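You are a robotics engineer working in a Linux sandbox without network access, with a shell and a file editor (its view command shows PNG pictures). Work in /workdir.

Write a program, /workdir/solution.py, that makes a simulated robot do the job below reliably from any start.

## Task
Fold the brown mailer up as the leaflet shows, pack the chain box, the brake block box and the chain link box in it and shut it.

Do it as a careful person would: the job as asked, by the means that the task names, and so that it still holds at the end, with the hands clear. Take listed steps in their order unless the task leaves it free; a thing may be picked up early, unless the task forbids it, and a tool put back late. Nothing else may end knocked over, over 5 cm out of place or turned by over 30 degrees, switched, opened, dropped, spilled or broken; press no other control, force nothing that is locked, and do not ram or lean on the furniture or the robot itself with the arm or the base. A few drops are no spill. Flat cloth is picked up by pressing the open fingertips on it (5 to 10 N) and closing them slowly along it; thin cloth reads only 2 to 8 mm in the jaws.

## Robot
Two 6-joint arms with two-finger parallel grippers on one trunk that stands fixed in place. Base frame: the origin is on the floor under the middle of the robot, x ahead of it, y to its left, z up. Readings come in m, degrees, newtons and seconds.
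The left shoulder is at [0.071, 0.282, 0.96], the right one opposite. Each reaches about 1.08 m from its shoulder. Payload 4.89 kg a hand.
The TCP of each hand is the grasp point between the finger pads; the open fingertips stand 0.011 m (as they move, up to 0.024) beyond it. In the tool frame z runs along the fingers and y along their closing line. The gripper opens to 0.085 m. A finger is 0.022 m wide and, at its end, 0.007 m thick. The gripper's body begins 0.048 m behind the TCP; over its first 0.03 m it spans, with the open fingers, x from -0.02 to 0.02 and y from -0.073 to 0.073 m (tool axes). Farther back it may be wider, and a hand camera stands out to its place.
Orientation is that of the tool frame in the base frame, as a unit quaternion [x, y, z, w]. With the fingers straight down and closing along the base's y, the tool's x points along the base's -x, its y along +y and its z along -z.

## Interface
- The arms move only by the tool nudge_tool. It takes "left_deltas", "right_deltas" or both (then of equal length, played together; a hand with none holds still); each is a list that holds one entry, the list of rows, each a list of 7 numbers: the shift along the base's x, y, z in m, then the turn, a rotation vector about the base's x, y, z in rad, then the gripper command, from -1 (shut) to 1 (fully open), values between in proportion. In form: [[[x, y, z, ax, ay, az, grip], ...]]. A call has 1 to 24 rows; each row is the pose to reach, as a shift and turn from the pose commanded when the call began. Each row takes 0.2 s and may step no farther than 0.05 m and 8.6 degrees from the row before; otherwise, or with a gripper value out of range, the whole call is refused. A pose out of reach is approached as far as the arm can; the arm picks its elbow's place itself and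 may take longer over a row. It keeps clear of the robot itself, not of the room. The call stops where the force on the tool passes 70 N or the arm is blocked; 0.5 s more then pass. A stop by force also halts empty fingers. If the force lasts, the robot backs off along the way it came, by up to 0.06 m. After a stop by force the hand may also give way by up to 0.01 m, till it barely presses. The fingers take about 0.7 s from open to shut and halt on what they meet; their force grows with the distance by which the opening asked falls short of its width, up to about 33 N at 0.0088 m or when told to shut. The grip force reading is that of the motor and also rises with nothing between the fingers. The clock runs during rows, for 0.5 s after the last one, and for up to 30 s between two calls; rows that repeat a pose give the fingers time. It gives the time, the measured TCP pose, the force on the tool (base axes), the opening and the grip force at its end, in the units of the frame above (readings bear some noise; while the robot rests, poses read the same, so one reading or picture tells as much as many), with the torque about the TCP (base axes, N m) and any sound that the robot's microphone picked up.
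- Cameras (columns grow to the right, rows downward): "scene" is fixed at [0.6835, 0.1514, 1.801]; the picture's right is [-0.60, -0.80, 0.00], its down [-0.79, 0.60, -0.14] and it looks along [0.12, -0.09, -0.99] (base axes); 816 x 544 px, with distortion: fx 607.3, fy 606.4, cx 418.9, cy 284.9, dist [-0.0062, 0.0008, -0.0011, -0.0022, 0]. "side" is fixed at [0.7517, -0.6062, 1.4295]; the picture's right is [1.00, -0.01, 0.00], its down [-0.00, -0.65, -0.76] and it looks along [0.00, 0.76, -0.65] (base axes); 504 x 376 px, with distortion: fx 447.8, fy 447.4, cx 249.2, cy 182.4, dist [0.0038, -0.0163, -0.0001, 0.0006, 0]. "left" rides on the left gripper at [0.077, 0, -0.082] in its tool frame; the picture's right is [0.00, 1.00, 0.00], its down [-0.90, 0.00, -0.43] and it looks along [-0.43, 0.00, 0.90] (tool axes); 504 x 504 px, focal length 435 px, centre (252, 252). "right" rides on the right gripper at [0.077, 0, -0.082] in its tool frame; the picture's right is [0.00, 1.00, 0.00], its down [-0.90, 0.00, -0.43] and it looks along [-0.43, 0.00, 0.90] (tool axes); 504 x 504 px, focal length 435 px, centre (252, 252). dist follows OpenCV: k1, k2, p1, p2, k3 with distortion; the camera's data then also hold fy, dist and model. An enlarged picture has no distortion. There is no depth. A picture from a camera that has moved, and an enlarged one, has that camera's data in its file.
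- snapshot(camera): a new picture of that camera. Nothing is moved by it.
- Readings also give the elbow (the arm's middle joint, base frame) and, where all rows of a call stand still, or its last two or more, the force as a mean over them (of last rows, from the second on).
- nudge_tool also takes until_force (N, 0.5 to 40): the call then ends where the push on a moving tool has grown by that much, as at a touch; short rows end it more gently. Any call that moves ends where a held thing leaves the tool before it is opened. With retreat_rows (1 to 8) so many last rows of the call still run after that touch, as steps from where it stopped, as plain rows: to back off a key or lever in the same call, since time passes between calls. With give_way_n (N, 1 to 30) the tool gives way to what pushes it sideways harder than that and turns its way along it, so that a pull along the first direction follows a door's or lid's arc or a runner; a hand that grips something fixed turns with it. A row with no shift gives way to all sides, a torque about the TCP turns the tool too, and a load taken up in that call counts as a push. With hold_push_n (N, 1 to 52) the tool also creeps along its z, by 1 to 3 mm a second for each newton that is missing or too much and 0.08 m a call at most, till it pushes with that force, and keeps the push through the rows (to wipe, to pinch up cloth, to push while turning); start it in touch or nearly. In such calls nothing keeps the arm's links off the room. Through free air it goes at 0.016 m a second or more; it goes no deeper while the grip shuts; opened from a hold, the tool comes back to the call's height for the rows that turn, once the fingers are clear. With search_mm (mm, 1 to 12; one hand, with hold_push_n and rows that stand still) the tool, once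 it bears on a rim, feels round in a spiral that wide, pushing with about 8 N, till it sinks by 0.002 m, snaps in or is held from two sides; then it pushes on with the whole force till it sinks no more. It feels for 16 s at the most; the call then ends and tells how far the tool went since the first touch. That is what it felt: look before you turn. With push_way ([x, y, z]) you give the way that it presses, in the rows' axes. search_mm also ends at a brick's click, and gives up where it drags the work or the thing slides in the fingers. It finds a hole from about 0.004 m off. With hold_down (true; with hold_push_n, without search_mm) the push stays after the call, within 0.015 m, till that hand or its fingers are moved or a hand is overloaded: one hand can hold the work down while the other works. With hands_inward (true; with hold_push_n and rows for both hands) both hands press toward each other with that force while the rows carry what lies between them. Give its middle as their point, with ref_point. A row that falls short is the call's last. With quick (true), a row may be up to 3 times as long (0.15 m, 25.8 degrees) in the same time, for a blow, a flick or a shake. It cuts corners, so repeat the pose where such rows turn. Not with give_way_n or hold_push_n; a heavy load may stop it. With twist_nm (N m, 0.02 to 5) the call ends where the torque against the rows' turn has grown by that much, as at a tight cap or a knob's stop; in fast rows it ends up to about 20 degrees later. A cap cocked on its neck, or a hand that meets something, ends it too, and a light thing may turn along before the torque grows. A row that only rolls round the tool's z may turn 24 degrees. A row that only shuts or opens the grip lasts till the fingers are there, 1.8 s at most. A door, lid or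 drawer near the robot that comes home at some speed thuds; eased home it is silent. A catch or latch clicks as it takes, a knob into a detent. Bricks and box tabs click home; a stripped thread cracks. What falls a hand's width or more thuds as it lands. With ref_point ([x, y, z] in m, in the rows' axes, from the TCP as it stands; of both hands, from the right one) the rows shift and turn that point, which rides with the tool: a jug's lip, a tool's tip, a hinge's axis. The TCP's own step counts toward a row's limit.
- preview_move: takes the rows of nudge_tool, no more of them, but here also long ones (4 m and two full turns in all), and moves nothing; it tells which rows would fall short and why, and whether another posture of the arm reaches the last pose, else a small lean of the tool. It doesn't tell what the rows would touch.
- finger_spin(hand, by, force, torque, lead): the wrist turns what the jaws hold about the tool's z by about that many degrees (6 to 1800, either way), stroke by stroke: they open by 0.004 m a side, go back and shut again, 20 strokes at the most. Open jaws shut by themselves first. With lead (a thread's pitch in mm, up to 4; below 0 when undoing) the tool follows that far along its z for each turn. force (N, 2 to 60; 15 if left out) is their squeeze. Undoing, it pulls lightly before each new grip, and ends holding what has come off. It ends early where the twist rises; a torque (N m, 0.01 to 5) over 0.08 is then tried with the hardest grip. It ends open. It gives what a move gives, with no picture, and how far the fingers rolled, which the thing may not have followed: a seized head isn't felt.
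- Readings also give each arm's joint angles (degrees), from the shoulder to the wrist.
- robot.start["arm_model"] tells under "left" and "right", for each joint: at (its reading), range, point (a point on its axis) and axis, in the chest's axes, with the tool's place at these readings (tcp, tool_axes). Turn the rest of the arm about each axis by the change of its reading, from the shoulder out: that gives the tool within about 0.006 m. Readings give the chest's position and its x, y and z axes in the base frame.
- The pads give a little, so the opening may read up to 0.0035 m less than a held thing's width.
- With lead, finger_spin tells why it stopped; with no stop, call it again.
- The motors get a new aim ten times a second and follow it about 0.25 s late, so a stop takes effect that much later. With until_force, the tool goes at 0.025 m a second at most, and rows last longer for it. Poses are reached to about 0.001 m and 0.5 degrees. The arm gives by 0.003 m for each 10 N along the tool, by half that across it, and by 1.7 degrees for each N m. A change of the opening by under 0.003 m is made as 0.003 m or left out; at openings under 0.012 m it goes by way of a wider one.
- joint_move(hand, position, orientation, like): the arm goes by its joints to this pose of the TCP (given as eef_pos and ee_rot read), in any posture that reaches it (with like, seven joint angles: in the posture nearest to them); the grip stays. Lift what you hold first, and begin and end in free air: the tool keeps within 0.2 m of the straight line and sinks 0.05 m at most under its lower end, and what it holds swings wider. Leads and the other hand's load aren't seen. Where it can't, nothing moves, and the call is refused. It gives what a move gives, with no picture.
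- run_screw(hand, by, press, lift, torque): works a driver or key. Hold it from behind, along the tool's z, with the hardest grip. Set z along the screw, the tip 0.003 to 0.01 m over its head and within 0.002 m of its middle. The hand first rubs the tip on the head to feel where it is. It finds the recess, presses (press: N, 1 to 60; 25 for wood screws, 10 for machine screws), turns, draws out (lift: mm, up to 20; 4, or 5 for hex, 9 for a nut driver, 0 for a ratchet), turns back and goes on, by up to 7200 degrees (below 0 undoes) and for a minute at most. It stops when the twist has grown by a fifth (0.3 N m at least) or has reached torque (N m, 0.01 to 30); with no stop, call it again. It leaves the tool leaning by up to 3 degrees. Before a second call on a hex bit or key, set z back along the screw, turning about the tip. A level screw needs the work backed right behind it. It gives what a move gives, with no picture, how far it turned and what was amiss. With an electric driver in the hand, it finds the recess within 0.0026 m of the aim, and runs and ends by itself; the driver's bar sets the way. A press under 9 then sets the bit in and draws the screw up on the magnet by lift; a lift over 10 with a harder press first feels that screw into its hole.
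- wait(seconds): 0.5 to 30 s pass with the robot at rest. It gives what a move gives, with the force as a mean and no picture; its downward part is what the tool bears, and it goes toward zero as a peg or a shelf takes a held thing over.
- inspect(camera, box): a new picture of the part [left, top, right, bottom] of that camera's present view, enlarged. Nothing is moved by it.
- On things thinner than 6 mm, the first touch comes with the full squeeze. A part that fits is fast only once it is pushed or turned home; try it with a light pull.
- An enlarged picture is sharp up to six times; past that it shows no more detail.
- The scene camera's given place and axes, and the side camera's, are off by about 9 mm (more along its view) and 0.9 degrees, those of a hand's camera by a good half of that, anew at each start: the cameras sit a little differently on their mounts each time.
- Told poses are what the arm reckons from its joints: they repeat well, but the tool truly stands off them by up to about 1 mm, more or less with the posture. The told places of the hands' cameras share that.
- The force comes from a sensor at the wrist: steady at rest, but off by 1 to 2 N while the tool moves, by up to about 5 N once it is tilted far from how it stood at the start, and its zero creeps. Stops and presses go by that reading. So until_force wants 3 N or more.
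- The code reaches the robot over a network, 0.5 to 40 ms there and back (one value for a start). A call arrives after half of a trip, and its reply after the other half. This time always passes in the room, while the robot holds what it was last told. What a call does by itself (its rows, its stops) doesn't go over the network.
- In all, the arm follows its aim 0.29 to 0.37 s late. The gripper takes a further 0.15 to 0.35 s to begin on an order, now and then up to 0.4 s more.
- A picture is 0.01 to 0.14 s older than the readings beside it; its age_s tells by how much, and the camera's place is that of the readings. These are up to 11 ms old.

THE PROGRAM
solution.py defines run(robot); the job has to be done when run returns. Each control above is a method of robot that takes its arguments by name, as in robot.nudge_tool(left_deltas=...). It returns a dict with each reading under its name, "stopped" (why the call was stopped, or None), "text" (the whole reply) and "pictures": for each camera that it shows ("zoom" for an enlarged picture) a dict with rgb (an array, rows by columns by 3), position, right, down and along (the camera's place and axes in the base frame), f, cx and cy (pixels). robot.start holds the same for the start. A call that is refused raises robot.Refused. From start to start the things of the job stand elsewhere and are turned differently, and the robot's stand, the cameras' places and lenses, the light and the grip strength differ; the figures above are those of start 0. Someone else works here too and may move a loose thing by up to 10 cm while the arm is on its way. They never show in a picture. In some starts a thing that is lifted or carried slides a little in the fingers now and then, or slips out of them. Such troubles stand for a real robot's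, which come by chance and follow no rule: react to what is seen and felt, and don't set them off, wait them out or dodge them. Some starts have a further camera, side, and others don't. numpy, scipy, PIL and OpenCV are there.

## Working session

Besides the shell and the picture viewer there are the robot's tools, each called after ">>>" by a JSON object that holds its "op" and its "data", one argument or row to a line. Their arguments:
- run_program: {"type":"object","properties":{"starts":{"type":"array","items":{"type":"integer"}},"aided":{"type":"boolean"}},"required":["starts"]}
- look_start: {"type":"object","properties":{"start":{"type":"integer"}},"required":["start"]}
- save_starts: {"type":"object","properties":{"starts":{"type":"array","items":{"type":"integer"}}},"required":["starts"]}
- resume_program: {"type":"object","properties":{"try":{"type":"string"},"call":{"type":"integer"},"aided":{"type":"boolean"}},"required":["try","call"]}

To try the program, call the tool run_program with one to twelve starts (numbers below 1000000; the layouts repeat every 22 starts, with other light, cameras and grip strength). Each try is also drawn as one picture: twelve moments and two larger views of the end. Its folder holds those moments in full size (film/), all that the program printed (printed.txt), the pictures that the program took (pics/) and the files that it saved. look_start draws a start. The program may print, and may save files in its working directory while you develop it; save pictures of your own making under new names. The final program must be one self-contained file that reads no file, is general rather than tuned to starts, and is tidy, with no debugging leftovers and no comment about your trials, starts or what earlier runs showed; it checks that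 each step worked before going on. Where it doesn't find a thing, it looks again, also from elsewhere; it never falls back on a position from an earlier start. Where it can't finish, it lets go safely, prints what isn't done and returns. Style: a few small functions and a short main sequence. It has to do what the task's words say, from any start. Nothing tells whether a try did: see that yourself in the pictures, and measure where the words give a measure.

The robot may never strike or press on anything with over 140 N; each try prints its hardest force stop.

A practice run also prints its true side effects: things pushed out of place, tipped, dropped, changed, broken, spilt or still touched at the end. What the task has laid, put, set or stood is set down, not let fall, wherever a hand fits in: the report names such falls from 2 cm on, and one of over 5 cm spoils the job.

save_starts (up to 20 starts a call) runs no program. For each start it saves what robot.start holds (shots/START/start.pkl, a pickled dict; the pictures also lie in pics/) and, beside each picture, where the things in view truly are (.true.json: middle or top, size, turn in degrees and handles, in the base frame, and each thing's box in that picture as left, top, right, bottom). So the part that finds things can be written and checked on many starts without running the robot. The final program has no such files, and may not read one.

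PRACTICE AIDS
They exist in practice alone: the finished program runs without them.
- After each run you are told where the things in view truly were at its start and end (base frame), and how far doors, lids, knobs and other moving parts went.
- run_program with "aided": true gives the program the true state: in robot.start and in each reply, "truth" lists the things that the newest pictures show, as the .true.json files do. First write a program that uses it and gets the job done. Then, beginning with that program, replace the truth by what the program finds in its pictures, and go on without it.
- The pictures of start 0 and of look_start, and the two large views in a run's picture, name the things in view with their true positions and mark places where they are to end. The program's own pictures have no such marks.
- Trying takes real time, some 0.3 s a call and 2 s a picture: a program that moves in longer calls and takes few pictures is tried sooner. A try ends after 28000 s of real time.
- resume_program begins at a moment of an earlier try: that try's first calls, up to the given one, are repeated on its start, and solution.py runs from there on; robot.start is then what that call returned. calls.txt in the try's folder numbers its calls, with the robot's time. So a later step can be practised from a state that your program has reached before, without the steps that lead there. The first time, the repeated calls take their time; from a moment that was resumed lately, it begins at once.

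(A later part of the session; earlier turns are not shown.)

>>> {"op": "run_program", "data": {
  "starts": [111,112,113,114,115,116,117,118,119,120,121,123]
}}

```text
start 111: the program ran to its end; ended at 677 s after 308 calls; force stops 0; side effects: none; picture: runs/081_start111/film.png
truly, at the start (base frame, m): brown mailer middle [0.771, 0.308, 0.741], turned -102.0 degrees; chain box middle [0.929, -0.073, 0.758], turned -86.0 degrees; brown mailer inside top [0.775, 0.307, 0.743], turned -102.0 degrees; brake block box middle [0.841, -0.081, 0.758], turned -91.0 degrees; chain link box middle [0.756, -0.076, 0.757], turned -84.0 degrees; brown mailer left front ear middle [0.705, 0.44, 0.741], turned to -0.0 degrees (shut 90.0, open 0.0); brown mailer front wall middle [0.68, 0.327, 0.741], turned to -0.0 degrees (shut 90.0, open 0.0); brown mailer left outer wall middle [0.798, 0.435, 0.741], turned to -0.0 degrees (shut 90.0, open 0.0); brown mailer left wall top middle [0.806, 0.474, 0.741], turned to 0.0 degrees (shut 90.0, open 0.0); brown mailer right front ear middle [0.658, 0.214, 0.741], turned to -0.0 degrees (shut 90.0, open 0.0); brown mailer left inner wall middle [0.814, 0.512, 0.741], turned to 0.0 degrees (shut 90.0, open 0.0); brown mailer left back ear middle [0.884, 0.402, 0.741], turned to 0.0 degrees (shut 90.0, open 0.0); brown mailer back wall middle [0.862, 0.289, 0.741], turned to -0.0 degrees (shut 90.0, open 0.0); brown mailer right outer wall middle [0.744, 0.181, 0.741], turned to -0.0 degrees (shut 90.0, open 0.0); brown mailer right wall top middle [0.736, 0.142, 0.741], turned to 0.0 degrees (shut 90.0, open 0.0); brown mailer right back ear middle [0.837, 0.176, 0.741], turned to 0.0 degrees (shut 90.0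, open 0.0)
truly, at the end (base frame, m): brown mailer middle [0.721, 0.15, 0.741], turned -87.0 degrees; chain box middle [0.721, 0.143, 0.752], turned -87.0 degrees; brake block box middle [0.725, 0.14, 0.77], turned -178.0 degrees; chain link box middle [0.727, 0.141, 0.787], turned -178.0 degrees
truly, parts that move: brown mailer left front ear turns from 90 (shut) to 0 (open) degrees: -0 at the start, -5.7 to 163.2 on the way, 89.5 at the end; brown mailer front wall turns from 90 (shut) to 0 (open) degrees: -0 at the start, -4 to 137.8 on the way, 89.3 at the end; brown mailer left outer wall turns from 90 (shut) to 0 (open) degrees: -0 at the start, -0 to 90.4 on the way, 89.6 at the end; brown mailer left wall top turns from 90 (shut) to 0 (open) degrees: 0 at the start, -0.3 to 94.9 on the way, 92.3 at the end; brown mailer right front ear turns from 90 (shut) to 0 (open) degrees: -0 at the start, -5.7 to 164.4 on the way, 89.5 at the end; brown mailer left inner wall turns from 90 (shut) to 0 (open) degrees: 0 at the start, 0 to 150.2 on the way, 87.2 at the end; brown mailer left back ear turns from 90 (shut) to 0 (open) degrees: 0 at the start, 0 to 164.4 on the way, 89.5 at the end; brown mailer back wall turns from 90 (shut) to 0 (open) degrees: -0 at the start, -0.9 to 129.7 on the way, 91 at the end
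The mailer is folded, packed and shut.

start 112: the program ran to its end; ended at 679 s after 306 calls; force stops 1, the hardest at 83 N; side effects: none; picture: runs/081_start112/film.png
truly, at the start (base frame, m): brown mailer middle [0.763, 0.29, 0.741], turned -73.0 degrees; chain box middle [0.699, -0.152, 0.758], turned 83.0 degrees; brown mailer inside top [0.767, 0.291, 0.743], turned -73.0 degrees; brake block box middle [0.786, -0.161, 0.758], turned 78.0 degrees; chain link box middle [0.869, -0.184, 0.757], turned 85.0 degrees; brown mailer left front ear middle [0.642, 0.373, 0.741], turned to -0.0 degrees (shut 90.0, open 0.0); brown mailer front wall middle [0.674, 0.263, 0.741], turned to 0.0 degrees (shut 90.0, open 0.0); brown mailer left outer wall middle [0.725, 0.414, 0.741], turned to -0.0 degrees (shut 90.0, open 0.0); brown mailer right front ear middle [0.709, 0.153, 0.741], turned to -0.0 degrees (shut 90.0, open 0.0); brown mailer left wall top middle [0.713, 0.452, 0.741], turned to 0.0 degrees (shut 90.0, open 0.0); brown mailer left inner wall middle [0.702, 0.49, 0.741], turned to 0.0 degrees (shut 90.0, open 0.0); order board middle [0.786, -0.166, 0.744], turned 81.0 degrees; brown mailer right outer wall middle [0.801, 0.166, 0.741], turned to -0.0 degrees (shut 90.0, open 0.0); brown mailer left back ear middle [0.817, 0.427, 0.741], turned to 0.0 degrees (shut 90.0, open 0.0); brown mailer back wall middle [0.852, 0.317, 0.741], turned to -0.0 degrees (shut 90.0, open 0.0); brown mailer right wall top middle [0.813, 0.127, 0.741], turned to 0.0 degrees (shut 90.0, open 0.0)
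truly, at the end (base frame, m): brown mailer middle [0.641, 0.205, 0.741], turned -88.0 degrees; chain box middle [0.641, 0.195, 0.752], turned 92.0 degrees; brown mailer inside top [0.645, 0.206, 0.743], turned -88.0 degrees; brake block box middle [0.645, 0.195, 0.77], turned 2.0 degrees; chain link box middle [0.644, 0.195, 0.787], turned 3.0 degrees; brown mailer left lid wing middle [0.643, 0.285, 0.848], turned to 94.8 degrees (shut 90.0, open 0.0); brown mailer left wall top middle [0.637, 0.296, 0.814], turned to 92.1 degrees (shut 90.0, open 0.0); brown mailer tuck flap middle [0.609, 0.204, 0.905], turned to 67.2 degrees (shut 90.0, open 0.0); brown mailer left front ear middle [0.606, 0.294, 0.777], turned to 89.5 degrees (shut 90.0, open 0.0); brown mailer left outer wall middle [0.637, 0.299, 0.778], turned to 89.6 degrees (shut 90.0, open 0.0); brown mailer left inner wall middle [0.637, 0.292, 0.778], turned to 87.4 degrees (shut 90.0, open 0.0); brown mailer left back ear middle [0.668, 0.297, 0.776], turned to 89.5 degrees (shut 90.0, open 0.0); brown mailer lid middle [0.669, 0.207, 0.862], turned to 29.5 degrees (shut 90.0, open 0.0)
truly, parts that move: brown mailer left front ear turns from 90 (shut) to 0 (open) degrees: -0 at the start, -5.3 to 164.3 on the way, 89.5 at the end; brown mailer front wall turns from 90 (shut) to 0 (open) degrees: 0 at the start, -4 to 137.6 on the way, 89.5 at the end; brown mailer left outer wall turns from 90 (shut) to 0 (open) degrees: -0 at the start, -0 to 90.4 on the way, 89.6 at the end; brown mailer right front ear turns from 90 (shut) to 0 (open) degrees: -0 at the start, -5.3 to 165.4 on the way, 89.5 at the end; brown mailer left wall top turns from 90 (shut) to 0 (open) degrees: 0 at the start, -0.3 to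 94.9 on the way, 92.1 at the end; brown mailer left inner wall turns from 90 (shut) to 0 (open) degrees: 0 at the start, 0 to 149.9 on the way, 87.4 at the end; brown mailer right outer wall turns from 90 (shut) to 0 (open) degrees: -0 at the start, -0 to 90.4 on the way, 89.6 at the end; brown mailer left back ear turns from 90 (shut) to 0 (open) degrees: 0 at the start, 0 to 163 on the way, 89.5 at the end
Stopped: the arm stopped: stopped in row 15 (left hand): the force on the tool passed its limit at 83 N (the readings are from after the stop); the commanded pose is now the measured one. Not done: shutting the lid.

start 113: the program ran to its end; ended at 709 s after 335 calls; force stops 0; side effects: none; picture: runs/081_start113/film.png
truly, at the start (base frame, m): brown mailer middle [0.758, 0.265, 0.741], turned -106.0 degrees; chain box middle [0.761, -0.231, 0.758], turned -159.0 degrees; brown mailer inside top [0.762, 0.263, 0.743], turned -106.0 degrees; brake block box middle [0.728, -0.149, 0.758], turned -164.0 degrees; chain link box middle [0.709, -0.066, 0.757], turned -157.0 degrees; brown mailer front wall middle [0.669, 0.29, 0.741], turned to 0.0 degrees (shut 90.0, open 0.0); brown mailer left front ear middle [0.702, 0.401, 0.741], turned to -0.0 degrees (shut 90.0, open 0.0); brown mailer left outer wall middle [0.795, 0.389, 0.741], turned to -0.0 degrees (shut 90.0, open 0.0); brown mailer left wall top middle [0.806, 0.428, 0.741], turned to 0.0 degrees (shut 90.0, open 0.0); brown mailer right front ear middle [0.638, 0.18, 0.741], turned to -0.0 degrees (shut 90.0, open 0.0); brown mailer left inner wall middle [0.817, 0.465, 0.741], turned to 0.0 degrees (shut 90.0, open 0.0); order board middle [0.733, -0.147, 0.744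], turned -161.0 degrees; brown mailer right outer wall middle [0.722, 0.14, 0.741], turned to -0.0 degrees (shut 90.0, open 0.0); brown mailer back wall middle [0.848, 0.239, 0.741], turned to -0.0 degrees (shut 90.0, open 0.0); brown mailer left back ear middle [0.878, 0.35, 0.741], turned to 0.0 degrees (shut 90.0, open 0.0); brown mailer right wall top middle [0.711, 0.101, 0.741], turned to 0.0 degrees (shut 90.0, open 0.0)
truly, at the end (base frame, m): brown mailer middle [0.664, 0.215, 0.741], turned -89.0 degrees; chain box middle [0.664, 0.207, 0.752], turned -87.0 degrees; brown mailer inside top [0.668, 0.215, 0.743], turned -89.0 degrees; brake block box middle [0.671, 0.205, 0.77], turned -178.0 degrees; chain link box middle [0.672, 0.205, 0.787], turned -179.0 degrees; brown mailer left wall top middle [0.663, 0.306, 0.815], turned to 89.0 degrees (shut 90.0, open 0.0); brown mailer left front ear middle [0.631, 0.305, 0.777], turned to 89.5 degrees (shut 90.0, open 0.0); brown mailer left outer wall middle [0.663, 0.309, 0.778], turned to 89.6 degrees (shut 90.0, open 0.0); brown mailer left lid wing middle [0.664, 0.295, 0.786], turned to 94.1 degrees (shut 90.0, open 0.0); brown mailer left inner wall middle [0.663, 0.302, 0.779], turned to 90.5 degrees (shut 90.0, open 0.0); brown mailer left back ear middle [0.694, 0.306, 0.776], turned to 89.5 degrees (shut 90.0, open 0.0)
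truly, parts that move: brown mailer front wall turns from 90 (shut) to 0 (open) degrees: 0 at the start, -4.3 to 137.9 on the way, 89.3 at the end; brown mailer left front ear turns from 90 (shut) to 0 (open) degrees: -0 at the start, -5.8 to 165 on the way, 89.5 at the end; brown mailer left outer wall turns from 90 (shut) to 0 (open) degrees: -0 at the start, -0 to 90.4 on the way, 89.6 at the end; brown mailer left wall top turns from 90 (shut) to 0 (open) degrees: 0 at the start, -0.2 to 94.5 on the way, 89 at the end; brown mailer right front ear turns from 90 (shut) to 0 (open) degrees: -0 at the start, -5.8 to 165.8 on the way, 89.5 at the end; brown mailer left inner wall turns from 90 (shut) to 0 (open) degrees: 0 at the start, 0 to 150.7 on the way, 90.5 at the end; brown mailer right outer wall turns from 90 (shut) to 0 (open) degrees: -0 at the start, -0 to 90.4 on the way, 89.6 at the end; brown mailer back wall turns from 90 (shut) to 0 (open) degrees: -0 at the start, -1.3 to 130.5 on the way, 91 at the end
Looking again: the carton is not in the fingers.
The mailer is folded, packed and shut.

start 114: the program ran to its end; ended at 697 s after 315 calls; force stops 0; side effects: none; picture: runs/081_start114/film.png
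truly, at the start (base frame, m): brown mailer middle [0.709, 0.219, 0.741], turned -94.0 degrees; chain box middle [0.902, -0.111, 0.758], turned -83.0 degrees; brown mailer inside top [0.713, 0.218, 0.743], turned -94.0 degrees; brake block box middle [0.815, -0.123, 0.758], turned -88.0 degrees; chain link box middle [0.729, -0.122, 0.757], turned -81.0 degrees; brown mailer left front ear middle [0.627, 0.341, 0.741], turned to -0.0 degrees (shut 90.0, open 0.0); brown mailer front wall middle [0.617, 0.226, 0.741], turned to -0.0 degrees (shut 90.0, open 0.0); brown mailer left outer wall middle [0.72, 0.348, 0.741], turned to -0.0 degrees (shut 90.0, open 0.0); brown mailer left wall top middle [0.723, 0.388, 0.741], turned to 0.0 degrees (shut 90.0, open 0.0); brown mailer left inner wall middle [0.726, 0.427, 0.741], turned to 0.0 degrees (shut 90.0, open 0.0); order board middle [0.814, -0.118, 0.744], turned -85.0 degrees; brown mailer left back ear middle [0.81, 0.326, 0.741], turned to 0.0 degrees (shut 90.0, open 0.0); brown mailer right inner wall middle [0.693, 0.01, 0.741], turned to 0.0 degrees (shut 90.0, open 0.0); brown mailer right front ear middle [0.609, 0.111, 0.741], turned to -0.0 degrees (shut 90.0, open 0.0); brown mailer back wall middle [0.802, 0.211, 0.741], turned to -0.0 degrees (shut 90.0, open 0.0); brown mailer right wall top middle [0.696, 0.049, 0.741], turned to 0.0 degrees (shut 90.0, open 0.0)
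truly, at the end (base frame, m): brown mailer middle [0.677, 0.199, 0.741], turned -87.0 degrees; chain box middle [0.677, 0.192, 0.752], turned -85.0 degrees; brown mailer inside top [0.681, 0.199, 0.743], turned -87.0 degrees; brake block box middle [0.68, 0.189, 0.77], turned -177.0 degrees; chain link box middle [0.682, 0.188, 0.787], turned -178.0 degrees; brown mailer left wall top middle [0.672, 0.289, 0.814], turned to 91.7 degrees (shut 90.0, open 0.0); brown mailer left front ear middle [0.64, 0.287, 0.777], turned to 89.5 degrees (shut 90.0, open 0.0); brown mailer left outer wall middle [0.672, 0.292, 0.778], turned to 89.6 degrees (shut 90.0, open 0.0); brown mailer left lid wing middle [0.674, 0.278, 0.786], turned to 95.2 degrees (shut 90.0, open 0.0); brown mailer left inner wall middle [0.672, 0.285, 0.778], turned to 87.8 degrees (shut 90.0, open 0.0)
truly, parts that move: brown mailer left front ear turns from 90 (shut) to 0 (open) degrees: -0 at the start, -6.3 to 162.3 on the way, 89.5 at the end; brown mailer front wall turns from 90 (shut) to 0 (open) degrees: -0 at the start, -4.1 to 138.1 on the way, 89.3 at the end; brown mailer left outer wall turns from 90 (shut) to 0 (open) degrees: -0 at the start, -0 to 90.4 on the way, 89.6 at the end; brown mailer left wall top turns from 90 (shut) to 0 (open) degrees: 0 at the start, -0.2 to 94.3 on the way, 91.7 at the end; brown mailer left inner wall turns from 90 (shut) to 0 (open) degrees: 0 at the start, 0 to 149.9 on the way, 87.8 at the end; brown mailer left back ear turns from 90 (shut) to 0 (open) degrees: 0 at the start, 0 to 165.4 on the way, 89.5 at the end; brown mailer right inner wall turns from 90 (shut) to 0 (open) degrees: 0 at the start, 0 to 148.8 on the way, 90 at the end; brown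 mailer right front ear turns from 90 (shut) to 0 (open) degrees: -0 at the start, -6.3 to 162.9 on the way, 89.5 at the end
Looking again: the chain link box has moved.
The mailer is folded, packed and shut.

start 115: the program ran to its end; ended at 719 s after 331 calls; force stops 0; side effects: none; picture: runs/081_start115/film.png
truly, at the start (base frame, m): brown mailer middle [0.755, 0.317, 0.741], turned -84.0 degrees; chain box middle [0.774, 0.001, 0.758], turned -2.0 degrees; brown mailer inside top [0.758, 0.318, 0.743], turned -84.0 degrees; brake block box middle [0.773, -0.088, 0.758], turned -7.0 degrees; chain link box middle [0.758, -0.172, 0.757], turned 0.0 degrees; brown mailer left front ear middle [0.651, 0.422, 0.741], turned to -0.0 degrees (shut 90.0, open 0.0); brown mailer front wall middle [0.662, 0.307, 0.741], turned to 0.0 degrees (shut 90.0, open 0.0); order board middle [0.768, -0.087, 0.744], turned -4.0 degrees; brown mailer left outer wall middle [0.741, 0.446, 0.741], turned to -0.0 degrees (shut 90.0, open 0.0); brown mailer right front ear middle [0.676, 0.193, 0.741], turned to -0.0 degrees (shut 90.0, open 0.0); brown mailer left wall top middle [0.737, 0.486, 0.741], turned to 0.0 degrees (shut 90.0, open 0.0); brown mailer left inner wall middle [0.732, 0.525, 0.741], turned to 0.0 degrees (shut 90.0, open 0.0); brown mailer right outer wall middle [0.768, 0.188, 0.741], turned to -0.0 degrees (shut 90.0, open 0.0)
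truly, at the end (base frame, m): brown mailer middle [0.669, 0.206, 0.741], turned -86.0 degrees; chain box middle [0.669, 0.199, 0.752], turned 94.0 degrees; brown mailer inside top [0.673, 0.206, 0.743], turned -86.0 degrees; brake block box middle [0.674, 0.196, 0.77], turned 5.0 degrees; chain link box middle [0.674, 0.196, 0.787], turned 4.0 degrees; brown mailer left wall top middle [0.662, 0.296, 0.814], turned to 91.9 degrees (shut 90.0, open 0.0); brown mailer left front ear middle [0.631, 0.294, 0.777], turned to 89.5 degrees (shut 90.0, open 0.0); brown mailer left outer wall middle [0.662, 0.3, 0.778], turned to 89.6 degrees (shut 90.0, open 0.0); brown mailer left lid wing middle [0.665, 0.286, 0.786], turned to 94.2 degrees (shut 90.0, open 0.0); brown mailer left inner wall middle [0.663, 0.292, 0.778], turned to 87.5 degrees (shut 90.0, open 0.0); brown mailer left back ear middle [0.693, 0.298, 0.776], turned to 89.5 degrees (shut 90.0, open 0.0)
truly, parts that move: brown mailer left front ear turns from 90 (shut) to 0 (open) degrees: -0 at the start, -5 to 165.9 on the way, 89.5 at the end; brown mailer front wall turns from 90 (shut) to 0 (open) degrees: 0 at the start, -4.4 to 137.4 on the way, 89.3 at the end; brown mailer left outer wall turns from 90 (shut) to 0 (open) degrees: -0 at the start, -0 to 90.4 on the way, 89.6 at the end; brown mailer right front ear turns from 90 (shut) to 0 (open) degrees: -0 at the start, -5 to 165.3 on the way, 89.5 at the end; brown mailer left wall top turns from 90 (shut) to 0 (open) degrees: 0 at the start, -0.3 to 94.9 on the way, 91.9 at the end; brown mailer left inner wall turns from 90 (shut) to 0 (open) degrees: 0 at the start, 0 to 150.3 on the way, 87.5 at the end; brown mailer right outer wall turns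 from 90 (shut) to 0 (open) degrees: -0 at the start, -0.1 to 90.4 on the way, 89.6 at the end; brown mailer left back ear turns from 90 (shut) to 0 (open) degrees: 0 at the start, 0 to 162.2 on the way, 89.5 at the end
Looking again: the chain box does not lie flat.
Looking again: the carton is not in the fingers.
The mailer is folded, packed and shut.

start 116: the program ran to its end; ended at 682 s after 312 calls; force stops 0; side effects: none; picture: runs/081_start116/film.png
truly, at the start (base frame, m): brown mailer middle [0.755, 0.229, 0.741], turned -75.0 degrees; chain box middle [0.881, -0.161, 0.758], turned -93.0 degrees; brown mailer inside top [0.759, 0.23, 0.743], turned -75.0 degrees; brake block box middle [0.793, -0.157, 0.758], turned -98.0 degrees; chain link box middle [0.71, -0.14, 0.757], turned -91.0 degrees; brown mailer left front ear middle [0.636, 0.316, 0.741], turned to -0.0 degrees (shut 90.0, open 0.0); brown mailer left outer wall middle [0.721, 0.354, 0.741], turned to -0.0 degrees (shut 90.0, open 0.0); brown mailer left wall top middle [0.711, 0.393, 0.741], turned to 0.0 degrees (shut 90.0, open 0.0); brown mailer left inner wall middle [0.7, 0.43, 0.741], turned to 0.0 degrees (shut 90.0, open 0.0); order board middle [0.794, -0.152, 0.744], turned -95.0 degrees; brown mailer front wall middle [0.666, 0.204, 0.741], turned to 0.0 degrees (shut 90.0, open 0.0); brown mailer left back ear middle [0.813, 0.364, 0.741], turned to 0.0 degrees (shut 90.0, open 0.0); brown mailer right front ear middle [0.697, 0.093, 0.741], turned to -0.0 degrees (shut 90.0, open 0.0); brown mailer back wall middle [0.845, 0.253, 0.741], turned to -0.0 degrees (shut 90.0, open 0.0); brown mailer right inner wall middle [0.81, 0.027, 0.741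], turned to 0.0 degrees (shut 90.0, open 0.0); brown mailer right wall top middle [0.799, 0.065, 0.741], turned to 0.0 degrees (shut 90.0, open 0.0)
truly, at the end (base frame, m): brown mailer middle [0.665, 0.208, 0.741], turned -89.0 degrees; chain box middle [0.665, 0.201, 0.752], turned -88.0 degrees; brown mailer inside top [0.669, 0.208, 0.743], turned -89.0 degrees; brake block box middle [0.667, 0.197, 0.77], turned -178.0 degrees; chain link box middle [0.667, 0.198, 0.787], turned -178.0 degrees; brown mailer left wall top middle [0.663, 0.298, 0.814], turned to 91.4 degrees (shut 90.0, open 0.0); brown mailer left front ear middle [0.631, 0.297, 0.777], turned to 89.5 degrees (shut 90.0, open 0.0); brown mailer left outer wall middle [0.663, 0.301, 0.778], turned to 89.6 degrees (shut 90.0, open 0.0); brown mailer left lid wing middle [0.665, 0.287, 0.786], turned to 94.7 degrees (shut 90.0, open 0.0); brown mailer left inner wall middle [0.663, 0.294, 0.778], turned to 88.0 degrees (shut 90.0, open 0.0); brown mailer left back ear middle [0.693, 0.298, 0.776], turned to 89.5 degrees (shut 90.0, open 0.0)
truly, parts that move: brown mailer left front ear turns from 90 (shut) to 0 (open) degrees: -0 at the start, -7.5 to 165.6 on the way, 89.5 at the end; brown mailer left outer wall turns from 90 (shut) to 0 (open) degrees: -0 at the start, -0 to 90.4 on the way, 89.6 at the end; brown mailer left wall top turns from 90 (shut) to 0 (open) degrees: 0 at the start, -0.3 to 94.4 on the way, 91.4 at the end; brown mailer left inner wall turns from 90 (shut) to 0 (open) degrees: 0 at the start, 0 to 151 on the way, 88 at the end; brown mailer front wall turns from 90 (shut) to 0 (open) degrees: 0 at the start, -4.6 to 138.7 on the way, 89.3 at the end; brown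 mailer left back ear turns from 90 (shut) to 0 (open) degrees: 0 at the start, 0 to 163.7 on the way, 89.5 at the end; brown mailer right front ear turns from 90 (shut) to 0 (open) degrees: -0 at the start, -7.5 to 163.6 on the way, 89.5 at the end; brown mailer back wall turns from 90 (shut) to 0 (open) degrees: -0 at the start, -1.5 to 130.2 on the way, 91 at the end
The mailer is folded, packed and shut.

start 117: the program ran to its end; ended at 696 s after 318 calls; force stops 0; side effects: none; picture: runs/081_start117/film.png
truly, at the start (base frame, m): brown mailer middle [0.77, 0.287, 0.741], turned -78.0 degrees; chain box middle [0.845, -0.12, 0.758], turned -32.0 degrees; brown mailer inside top [0.774, 0.288, 0.743], turned -78.0 degrees; brake block box middle [0.801, -0.196, 0.758], turned -37.0 degrees; chain link box middle [0.746, -0.262, 0.757], turned -30.0 degrees; brown mailer front wall middle [0.679, 0.268, 0.741], turned to 0.0 degrees (shut 90.0, open 0.0); brown mailer left front ear middle [0.657, 0.381, 0.741], turned to -0.0 degrees (shut 90.0, open 0.0); brown mailer left outer wall middle [0.744, 0.414, 0.741], turned to -0.0 degrees (shut 90.0, open 0.0); brown mailer right front ear middle [0.704, 0.156, 0.741], turned to -0.0 degrees (shut 90.0, open 0.0); brown mailer left wall top middle [0.736, 0.453, 0.741], turned to 0.0 degrees (shut 90.0, open 0.0); brown mailer left inner wall middle [0.728, 0.492, 0.741], turned to 0.0 degrees (shut 90.0, open 0.0); brown mailer right outer wall middle [0.797, 0.16, 0.741], turned to -0.0 degrees (shut 90.0, open 0.0); brown mailer back wall middle [0.861, 0.306, 0.741], turned to -0.0 degrees (shut 90.0, open 0.0); brown mailer left back ear middle [0.836, 0.418, 0.741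], turned to 0.0 degrees (shut 90.0, open 0.0); brown mailer right wall top middle [0.805, 0.121, 0.741], turned to 0.0 degrees (shut 90.0, open 0.0); brown mailer right back ear middle [0.883, 0.193, 0.741], turned to 0.0 degrees (shut 90.0, open 0.0)
truly, at the end (base frame, m): brown mailer middle [0.67, 0.209, 0.741], turned -89.0 degrees; chain box middle [0.67, 0.201, 0.752], turned 90.0 degrees; brown mailer inside top [0.674, 0.209, 0.743], turned -89.0 degrees; brake block box middle [0.673, 0.197, 0.77], turned 1.0 degrees; chain link box middle [0.673, 0.198, 0.787], turned 1.0 degrees; brown mailer left wall top middle [0.669, 0.299, 0.814], turned to 92.4 degrees (shut 90.0, open 0.0); brown mailer left front ear middle [0.637, 0.298, 0.777], turned to 89.5 degrees (shut 90.0, open 0.0); brown mailer left outer wall middle [0.669, 0.302, 0.778], turned to 89.6 degrees (shut 90.0, open 0.0); brown mailer left lid wing middle [0.67, 0.289, 0.786], turned to 94.4 degrees (shut 90.0, open 0.0); brown mailer left inner wall middle [0.669, 0.295, 0.778], turned to 87.0 degrees (shut 90.0, open 0.0); brown mailer left back ear middle [0.699, 0.299, 0.776], turned to 89.5 degrees (shut 90.0, open 0.0)
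truly, parts that move: brown mailer front wall turns from 90 (shut) to 0 (open) degrees: 0 at the start, -4.4 to 137.4 on the way, 89.3 at the end; brown mailer left front ear turns from 90 (shut) to 0 (open) degrees: -0 at the start, -5 to 164.4 on the way, 89.5 at the end; brown mailer left outer wall turns from 90 (shut) to 0 (open) degrees: -0 at the start, -0 to 90.4 on the way, 89.6 at the end; brown mailer right front ear turns from 90 (shut) to 0 (open) degrees: -0 at the start, -5 to 167.1 on the way, 89.5 at the end; brown mailer left wall top turns from 90 (shut) to 0 (open) degrees: 0 at the start, -0.2 to 95 on the way, 92.4 at the end; brown mailer left inner wall turns from 90 (shut) to 0 (open) degrees: 0 at the start, 0 to 149 on the way, 87 at the end; brown mailer right outer wall turns from 90 (shut) to 0 (open) degrees: -0 at the start, -0 to 90.4 on the way, 89.6 at the end; brown mailer back wall turns from 90 (shut) to 0 (open) degrees: -0 at the start, -1.4 to 130.2 on the way, 91 at the end
The mailer is folded, packed and shut.

start 118: the program ran to its end; ended at 729 s after 328 calls; force stops 0; side effects: none; picture: runs/081_start118/film.png
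truly, at the start (base frame, m): brown mailer middle [0.77, 0.237, 0.741], turned -28.0 degrees; chain box middle [0.816, -0.18, 0.758], turned 114.0 degrees; brown mailer inside top [0.772, 0.24, 0.743], turned -28.0 degrees; brake block box middle [0.895, -0.143, 0.758], turned 109.0 degrees; chain link box middle [0.978, -0.119, 0.757], turned 116.0 degrees; brown mailer left front ear middle [0.626, 0.21, 0.741], turned to -0.0 degrees (shut 90.0, open 0.0); brown mailer left inner wall middle [0.586, 0.336, 0.741], turned to -0.0 degrees (shut 90.0, open 0.0); brown mailer left wall top middle [0.621, 0.317, 0.741], turned to -0.0 degrees (shut 90.0, open 0.0); order board middle [0.897, -0.147, 0.744], turned 112.0 degrees; brown mailer left outer wall middle [0.656, 0.298, 0.741], turned to -0.0 degrees (shut 90.0, open 0.0); brown mailer front wall middle [0.727, 0.155, 0.741], turned to 0.0 degrees (shut 90.0, open 0.0); brown mailer left back ear middle [0.712, 0.372, 0.741], turned to 0.0 degrees (shut 90.0, open 0.0)
truly, at the end (base frame, m): brown mailer middle [0.67, 0.21, 0.741], turned -89.0 degrees; chain box middle [0.67, 0.201, 0.752], turned -86.0 degrees; brown mailer inside top [0.674, 0.21, 0.743], turned -89.0 degrees; brake block box middle [0.671, 0.2, 0.77], turned -179.0 degrees; chain link box middle [0.67, 0.2, 0.787], turned -179.0 degrees; brown mailer left wall top middle [0.669, 0.3, 0.814], turned to 92.1 degrees (shut 90.0, open 0.0); brown mailer left front ear middle [0.637, 0.299, 0.777], turned to 89.5 degrees (shut 90.0, open 0.0); brown mailer left outer wall middle [0.669, 0.303, 0.778], turned to 89.6 degrees (shut 90.0, open 0.0); brown mailer left lid wing middle [0.67, 0.29, 0.787], turned to 94.2 degrees (shut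 90.0, open 0.0); brown mailer left inner wall middle [0.669, 0.296, 0.778], turned to 87.3 degrees (shut 90.0, open 0.0); brown mailer left back ear middle [0.7, 0.3, 0.776], turned to 89.5 degrees (shut 90.0, open 0.0)
truly, parts that move: brown mailer left front ear turns from 90 (shut) to 0 (open) degrees: -0 at the start, -6.4 to 164.8 on the way, 89.5 at the end; brown mailer left inner wall turns from 90 (shut) to 0 (open) degrees: -0 at the start, -0 to 149.5 on the way, 87.3 at the end; brown mailer left wall top turns from 90 (shut) to 0 (open) degrees: -0 at the start, -0.3 to 94.9 on the way, 92.1 at the end; brown mailer left outer wall turns from 90 (shut) to 0 (open) degrees: -0 at the start, -0 to 90.4 on the way, 89.6 at the end; brown mailer front wall turns from 90 (shut) to 0 (open) degrees: 0 at the start, -4.5 to 138.2 on the way, 89.3 at the end; brown mailer left back ear turns from 90 (shut) to 0 (open) degrees: 0 at the start, 0 to 163.6 on the way, 89.5 at the end; brown mailer left lid wing turns from 90 (shut) to 0 (open) degrees: 0 at the start, -0.2 to 171 on the way, 94.2 at the end; brown mailer back wall turns from 90 (shut) to 0 (open) degrees: -0 at the start, -1.4 to 130.7 on the way, 91 at the end
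Looking again: the brake block box has moved.
The mailer is folded, packed and shut.

start 119: the program ran to its end; ended at 700 s after 313 calls; force stops 0; side effects: none; picture: runs/081_start119/film.png
truly, at the start (base frame, m): brown mailer middle [0.757, 0.157, 0.741], turned -87.0 degrees; chain box middle [0.927, -0.193, 0.758], turned -69.0 degrees; brown mailer inside top [0.761, 0.157, 0.743], turned -87.0 degrees; brake block box middle [0.846, -0.227, 0.758], turned -74.0 degrees; chain link box middle [0.763, -0.247, 0.757], turned -67.0 degrees; order board middle [0.844, -0.222, 0.744], turned -71.0 degrees; brown mailer front wall middle [0.664, 0.152, 0.741], turned to 0.0 degrees (shut 90.0, open 0.0); brown mailer left front ear middle [0.66, 0.267, 0.741], turned to -0.0 degrees (shut 90.0, open 0.0); brown mailer right front ear middle [0.671, 0.037, 0.741], turned to -0.0 degrees (shut 90.0, open 0.0); brown mailer left outer wall middle [0.75, 0.286, 0.741], turned to -0.0 degrees (shut 90.0, open 0.0); brown mailer right inner wall middle [0.768, -0.052, 0.741], turned to 0.0 degrees (shut 90.0, open 0.0); brown mailer right outer wall middle [0.764, 0.027, 0.741], turned to -0.0 degrees (shut 90.0, open 0.0); brown mailer left wall top middle [0.748, 0.326, 0.741], turned to 0.0 degrees (shut 90.0, open 0.0); brown mailer right wall top middle [0.766, -0.013, 0.741], turned to 0.0 degrees (shut 90.0, open 0.0); brown mailer left inner wall middle [0.746, 0.365, 0.741], turned to 0.0 degrees (shut 90.0, open 0.0)
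truly, at the end (base frame, m): brown mailer middle [0.67, 0.205, 0.741], turned -91.0 degrees; chain box middle [0.67, 0.198, 0.752], turned 91.0 degrees; brown mailer inside top [0.674, 0.205, 0.743], turned -91.0 degrees; brake block box middle [0.676, 0.193, 0.77], turned 178.0 degrees; chain link box middle [0.678, 0.192, 0.787], turned -1.0 degrees; brown mailer left wall top middle [0.671, 0.295, 0.814], turned to 91.5 degrees (shut 90.0, open 0.0); brown mailer left front ear middle [0.64, 0.296, 0.777], turned to 89.5 degrees (shut 90.0, open 0.0); brown mailer left outer wall middle [0.672, 0.298, 0.778], turned to 89.6 degrees (shut 90.0, open 0.0); brown mailer left lid wing middle [0.672, 0.285, 0.787], turned to 94.4 degrees (shut 90.0, open 0.0); brown mailer left inner wall middle [0.671, 0.291, 0.778], turned to 88.0 degrees (shut 90.0, open 0.0); brown mailer left back ear middle [0.702, 0.294, 0.776], turned to 89.5 degrees (shut 90.0, open 0.0)
truly, parts that move: brown mailer front wall turns from 90 (shut) to 0 (open) degrees: 0 at the start, -4.3 to 138.3 on the way, 89.3 at the end; brown mailer left front ear turns from 90 (shut) to 0 (open) degrees: -0 at the start, -6.5 to 164.3 on the way, 89.5 at the end; brown mailer right front ear turns from 90 (shut) to 0 (open) degrees: -0 at the start, -6.5 to 164.9 on the way, 89.5 at the end; brown mailer left outer wall turns from 90 (shut) to 0 (open) degrees: -0 at the start, -0 to 90.4 on the way, 89.6 at the end; brown mailer right inner wall turns from 90 (shut) to 0 (open) degrees: 0 at the start, 0 to 150.1 on the way, 90 at the end; brown mailer right outer wall turns from 90 (shut) to 0 (open) degrees: -0 at the start, -0 to 90.4 on the way, 89.6 at the end; brown mailer left wall top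 turns from 90 (shut) to 0 (open) degrees: 0 at the start, -0.2 to 94.8 on the way, 91.5 at the end; brown mailer right wall top turns from 90 (shut) to 0 (open) degrees: 0 at the start, -0.1 to 93.7 on the way, 89.4 at the end
The mailer is folded, packed and shut.

start 120: the program ran to its end; ended at 677 s after 312 calls; force stops 0; side effects: none; picture: runs/081_start120/film.png
truly, at the start (base frame, m): brown mailer middle [0.775, 0.222, 0.741], turned -73.0 degrees; chain box middle [0.692, -0.272, 0.758], turned 163.0 degrees; brown mailer inside top [0.778, 0.224, 0.743], turned -73.0 degrees; brake block box middle [0.717, -0.187, 0.758], turned 158.0 degrees; chain link box middle [0.753, -0.11, 0.757], turned 165.0 degrees; brown mailer left front ear middle [0.653, 0.305, 0.741], turned to -0.0 degrees (shut 90.0, open 0.0); brown mailer left outer wall middle [0.736, 0.346, 0.741], turned to -0.0 degrees (shut 90.0, open 0.0); brown mailer front wall middle [0.686, 0.195, 0.741], turned to 0.0 degrees (shut 90.0, open 0.0); brown mailer left wall top middle [0.724, 0.385, 0.741], turned to 0.0 degrees (shut 90.0, open 0.0); brown mailer left inner wall middle [0.712, 0.422, 0.741], turned to 0.0 degrees (shut 90.0, open 0.0); brown mailer left back ear middle [0.828, 0.36, 0.741], turned to 0.0 degrees (shut 90.0, open 0.0); brown mailer back wall middle [0.864, 0.25, 0.741], turned to -0.0 degrees (shut 90.0, open 0.0); brown mailer right front ear middle [0.722, 0.085, 0.741], turned to -0.0 degrees (shut 90.0, open 0.0); brown mailer right outer wall middle [0.814, 0.098, 0.741], turned to -0.0 degrees (shut 90.0, open 0.0); order board middle [0.721, -0.189, 0.744], turned 161.0 degrees; brown mailer left lid wing middle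 [0.917, 0.382, 0.741], turned to 0.0 degrees (shut 90.0, open 0.0)
truly, at the end (base frame, m): brown mailer middle [0.665, 0.209, 0.741], turned -89.0 degrees; chain box middle [0.664, 0.201, 0.752], turned -89.0 degrees; brake block box middle [0.67, 0.199, 0.77], turned -179.0 degrees; chain link box middle [0.668, 0.2, 0.787], turned -179.0 degrees; brown mailer left wall top middle [0.664, 0.3, 0.814], turned to 91.5 degrees (shut 90.0, open 0.0); brown mailer left front ear middle [0.632, 0.299, 0.777], turned to 89.5 degrees (shut 90.0, open 0.0); brown mailer left outer wall middle [0.664, 0.303, 0.778], turned to 89.6 degrees (shut 90.0, open 0.0); brown mailer left inner wall middle [0.664, 0.296, 0.778], turned to 87.9 degrees (shut 90.0, open 0.0); brown mailer left lid wing middle [0.666, 0.289, 0.785], turned to 94.7 degrees (shut 90.0, open 0.0); brown mailer left back ear middle [0.695, 0.3, 0.776], turned to 89.5 degrees (shut 90.0, open 0.0)
truly, parts that move: brown mailer left front ear turns from 90 (shut) to 0 (open) degrees: -0 at the start, -6.3 to 165.5 on the way, 89.5 at the end; brown mailer left outer wall turns from 90 (shut) to 0 (open) degrees: -0 at the start, -0 to 90.4 on the way, 89.6 at the end; brown mailer front wall turns from 90 (shut) to 0 (open) degrees: 0 at the start, -4.6 to 138.2 on the way, 89.3 at the end; brown mailer left wall top turns from 90 (shut) to 0 (open) degrees: 0 at the start, -0.2 to 94.7 on the way, 91.5 at the end; brown mailer left inner wall turns from 90 (shut) to 0 (open) degrees: 0 at the start, 0 to 150.4 on the way, 87.9 at the end; brown mailer left back ear turns from 90 (shut) to 0 (open) degrees: 0 at the start, 0 to 164.1 on the way, 89.5 at the end; brown mailer back wall turns from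 90 (shut) to 0 (open) degrees: -0 at the start, -1.6 to 130.4 on the way, 91 at the end; brown mailer right front ear turns from 90 (shut) to 0 (open) degrees: -0 at the start, -6.3 to 165.6 on the way, 89.5 at the end
The mailer is folded, packed and shut.

start 121: the program ran to its end; ended at 684 s after 308 calls; force stops 0; side effects: none; picture: runs/081_start121/film.png
truly, at the start (base frame, m): brown mailer middle [0.723, 0.216, 0.741], turned -67.0 degrees; chain box middle [0.889, -0.133, 0.758], turned -77.0 degrees; brown mailer inside top [0.727, 0.218, 0.743], turned -67.0 degrees; brake block box middle [0.803, -0.155, 0.758], turned -82.0 degrees; chain link box middle [0.718, -0.162, 0.757], turned -75.0 degrees; brown mailer left wall top middle [0.658, 0.373, 0.741], turned to 0.0 degrees (shut 90.0, open 0.0); brown mailer left inner wall middle [0.643, 0.409, 0.741], turned to 0.0 degrees (shut 90.0, open 0.0); brown mailer left outer wall middle [0.673, 0.336, 0.741], turned to -0.0 degrees (shut 90.0, open 0.0); brown mailer left back ear middle [0.763, 0.358, 0.741], turned to 0.0 degrees (shut 90.0, open 0.0); brown mailer left front ear middle [0.594, 0.287, 0.741], turned to -0.0 degrees (shut 90.0, open 0.0); brown mailer left lid wing middle [0.851, 0.388, 0.741], turned to 0.0 degrees (shut 90.0, open 0.0); brown mailer back wall middle [0.809, 0.252, 0.741], turned to -0.0 degrees (shut 90.0, open 0.0); brown mailer front wall middle [0.638, 0.18, 0.741], turned to 0.0 degrees (shut 90.0, open 0.0); brown mailer lid middle [0.893, 0.288, 0.741], turned to -0.0 degrees (shut 90.0, open 0.0); brown mailer tuck flap middle [0.974, 0.322, 0.741], turned to -0.0 degrees (shut 90.0, open 0.0); brown mailer right back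 ear middle [0.852, 0.145, 0.741], turned to 0.0 degrees (shut 90.0, open 0.0)
truly, at the end (base frame, m): brown mailer middle [0.674, 0.207, 0.741], turned -88.0 degrees; chain box middle [0.672, 0.2, 0.752], turned -88.0 degrees; brown mailer inside top [0.678, 0.207, 0.743], turned -88.0 degrees; brake block box middle [0.675, 0.197, 0.77], turned -178.0 degrees; chain link box middle [0.674, 0.197, 0.787], turned -178.0 degrees; brown mailer left wall top middle [0.671, 0.297, 0.814], turned to 91.6 degrees (shut 90.0, open 0.0); brown mailer left front ear middle [0.64, 0.296, 0.777], turned to 89.5 degrees (shut 90.0, open 0.0); brown mailer left outer wall middle [0.671, 0.3, 0.778], turned to 89.6 degrees (shut 90.0, open 0.0); brown mailer left lid wing middle [0.673, 0.287, 0.787], turned to 93.9 degrees (shut 90.0, open 0.0); brown mailer left inner wall middle [0.672, 0.293, 0.778], turned to 87.9 degrees (shut 90.0, open 0.0); brown mailer left back ear middle [0.702, 0.298, 0.776], turned to 89.5 degrees (shut 90.0, open 0.0)
truly, parts that move: brown mailer left wall top turns from 90 (shut) to 0 (open) degrees: 0 at the start, -0.3 to 94.3 on the way, 91.6 at the end; brown mailer left inner wall turns from 90 (shut) to 0 (open) degrees: 0 at the start, 0 to 148.9 on the way, 87.9 at the end; brown mailer left outer wall turns from 90 (shut) to 0 (open) degrees: -0 at the start, -0 to 90.4 on the way, 89.6 at the end; brown mailer left back ear turns from 90 (shut) to 0 (open) degrees: 0 at the start, 0 to 161 on the way, 89.5 at the end; brown mailer left front ear turns from 90 (shut) to 0 (open) degrees: -0 at the start, -3.3 to 163.5 on the way, 89.5 at the end; brown mailer left lid wing turns from 90 (shut) to 0 (open) degrees: 0 at the start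, -0.4 to 170.3 on the way, 93.9 at the end; brown mailer back wall turns from 90 (shut) to 0 (open) degrees: -0 at the start, -0.8 to 130.6 on the way, 91 at the end; brown mailer front wall turns from 90 (shut) to 0 (open) degrees: 0 at the start, -4.2 to 136.3 on the way, 89.3 at the end
The mailer is folded, packed and shut.

start 123: the program ran to its end; ended at 655 s after 293 calls; force stops 0; side effects: none; picture: runs/081_start123/film.png
truly, at the start (base frame, m): brown mailer middle [0.76, 0.342, 0.741], turned -99.0 degrees; chain box middle [0.695, -0.043, 0.758], turned 75.0 degrees; brown mailer inside top [0.764, 0.342, 0.743], turned -99.0 degrees; brake block box middle [0.78, -0.064, 0.758], turned 70.0 degrees; chain link box middle [0.859, -0.097, 0.757], turned 77.0 degrees; order board middle [0.779, -0.069, 0.744], turned 73.0 degrees; brown mailer front wall middle [0.669, 0.357, 0.741], turned to 0.0 degrees (shut 90.0, open 0.0); brown mailer left front ear middle [0.688, 0.471, 0.741], turned to -0.0 degrees (shut 90.0, open 0.0); brown mailer right inner wall middle [0.726, 0.136, 0.741], turned to 0.0 degrees (shut 90.0, open 0.0); brown mailer right front ear middle [0.651, 0.244, 0.741], turned to -0.0 degrees (shut 90.0, open 0.0); brown mailer right wall top middle [0.733, 0.175, 0.741], turned to 0.0 degrees (shut 90.0, open 0.0); brown mailer left outer wall middle [0.781, 0.471, 0.741], turned to -0.0 degrees (shut 90.0, open 0.0); brown mailer left wall top middle [0.788, 0.51, 0.741], turned to 0.0 degrees (shut 90.0, open 0.0); brown mailer right outer wall middle [0.739, 0.214, 0.741], turned to -0.0 degrees (shut 90.0, open 0.0); brown mailer left inner wall middle [0.794, 0.549, 0.741], turned to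 0.0 degrees (shut 90.0, open 0.0); brown mailer back wall middle [0.852, 0.327, 0.741], turned to -0.0 degrees (shut 90.0, open 0.0)
truly, at the end (base frame, m): brown mailer middle [0.673, 0.195, 0.741], turned -89.0 degrees; chain box middle [0.674, 0.189, 0.752], turned 91.0 degrees; brown mailer inside top [0.677, 0.195, 0.743], turned -89.0 degrees; brake block box middle [0.679, 0.184, 0.77], turned 2.0 degrees; chain link box middle [0.678, 0.185, 0.787], turned 1.0 degrees; brown mailer left lid wing middle [0.72, 0.305, 0.869], turned to 5.2 degrees (shut 90.0, open 0.0); brown mailer left wall top middle [0.67, 0.285, 0.814], turned to 92.4 degrees (shut 90.0, open 0.0); brown mailer left front ear middle [0.639, 0.284, 0.777], turned to 89.5 degrees (shut 90.0, open 0.0); brown mailer left outer wall middle [0.67, 0.288, 0.778], turned to 89.6 degrees (shut 90.0, open 0.0); brown mailer left inner wall middle [0.67, 0.281, 0.778], turned to 87.0 degrees (shut 90.0, open 0.0); brown mailer tuck flap middle [0.721, 0.196, 0.957], turned to -0.7 degrees (shut 90.0, open 0.0)
truly, parts that move: brown mailer front wall turns from 90 (shut) to 0 (open) degrees: 0 at the start, -4.3 to 138.1 on the way, 89.3 at the end; brown mailer left front ear turns from 90 (shut) to 0 (open) degrees: -0 at the start, -6.1 to 163 on the way, 89.5 at the end; brown mailer right inner wall turns from 90 (shut) to 0 (open) degrees: 0 at the start, 0 to 148.8 on the way, 88.8 at the end; brown mailer right front ear turns from 90 (shut) to 0 (open) degrees: -0 at the start, -6.1 to 162.9 on the way, 89.5 at the end; brown mailer right wall top turns from 90 (shut) to 0 (open) degrees: 0 at the start, -0.2 to 93.5 on the way, 90.7 at the end; brown mailer left outer wall turns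 from 90 (shut) to 0 (open) degrees: -0 at the start, -0 to 90.4 on the way, 89.6 at the end; brown mailer left wall top turns from 90 (shut) to 0 (open) degrees: 0 at the start, -0.3 to 94.6 on the way, 92.4 at the end; brown mailer right outer wall turns from 90 (shut) to 0 (open) degrees: -0 at the start, -0 to 90.4 on the way, 89.6 at the end
Stopped: the right wing does not stay folded. Not done: shutting the lid.
```

```bash
cd /workdir && ls runs | tail -20 && ls runs/081_start112 runs/081_start123 && cat runs/081_start112/printed.txt runs/081_start123/printed.txt && wc -l src/*.py solution.py
```

```text
080_start108
080_start110
080_start67
080_start68
080_start71
080_start72
080_start76
080_start79
081_start111
081_start112
081_start113
081_start114
081_start115
081_start116
081_start117
081_start118
081_start119
081_start120
081_start121
081_start123
runs/081_start112:
calls.txt
film
film.png
pics
printed.txt
solution.py

runs/081_start123:
calls.txt
film
film.png
pics
printed.txt
solution.py
Stopped: the arm stopped: stopped in row 15 (left hand): the force on the tool passed its limit at 83 N (the readings are from after the stop); the commanded pose is now the measured one. Not done: shutting the lid.
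Stopped: the right wing does not stay folded. Not done: shutting the lid.
    92 src/a_head.py
    85 src/b_model.py
   228 src/c_vision.py
   179 src/d_rig.py
   382 src/e_steps.py
   163 src/f_pack.py
   110 src/g_main.py
    80 src/z_dev.py
  1239 solution.py
  2558 total
```

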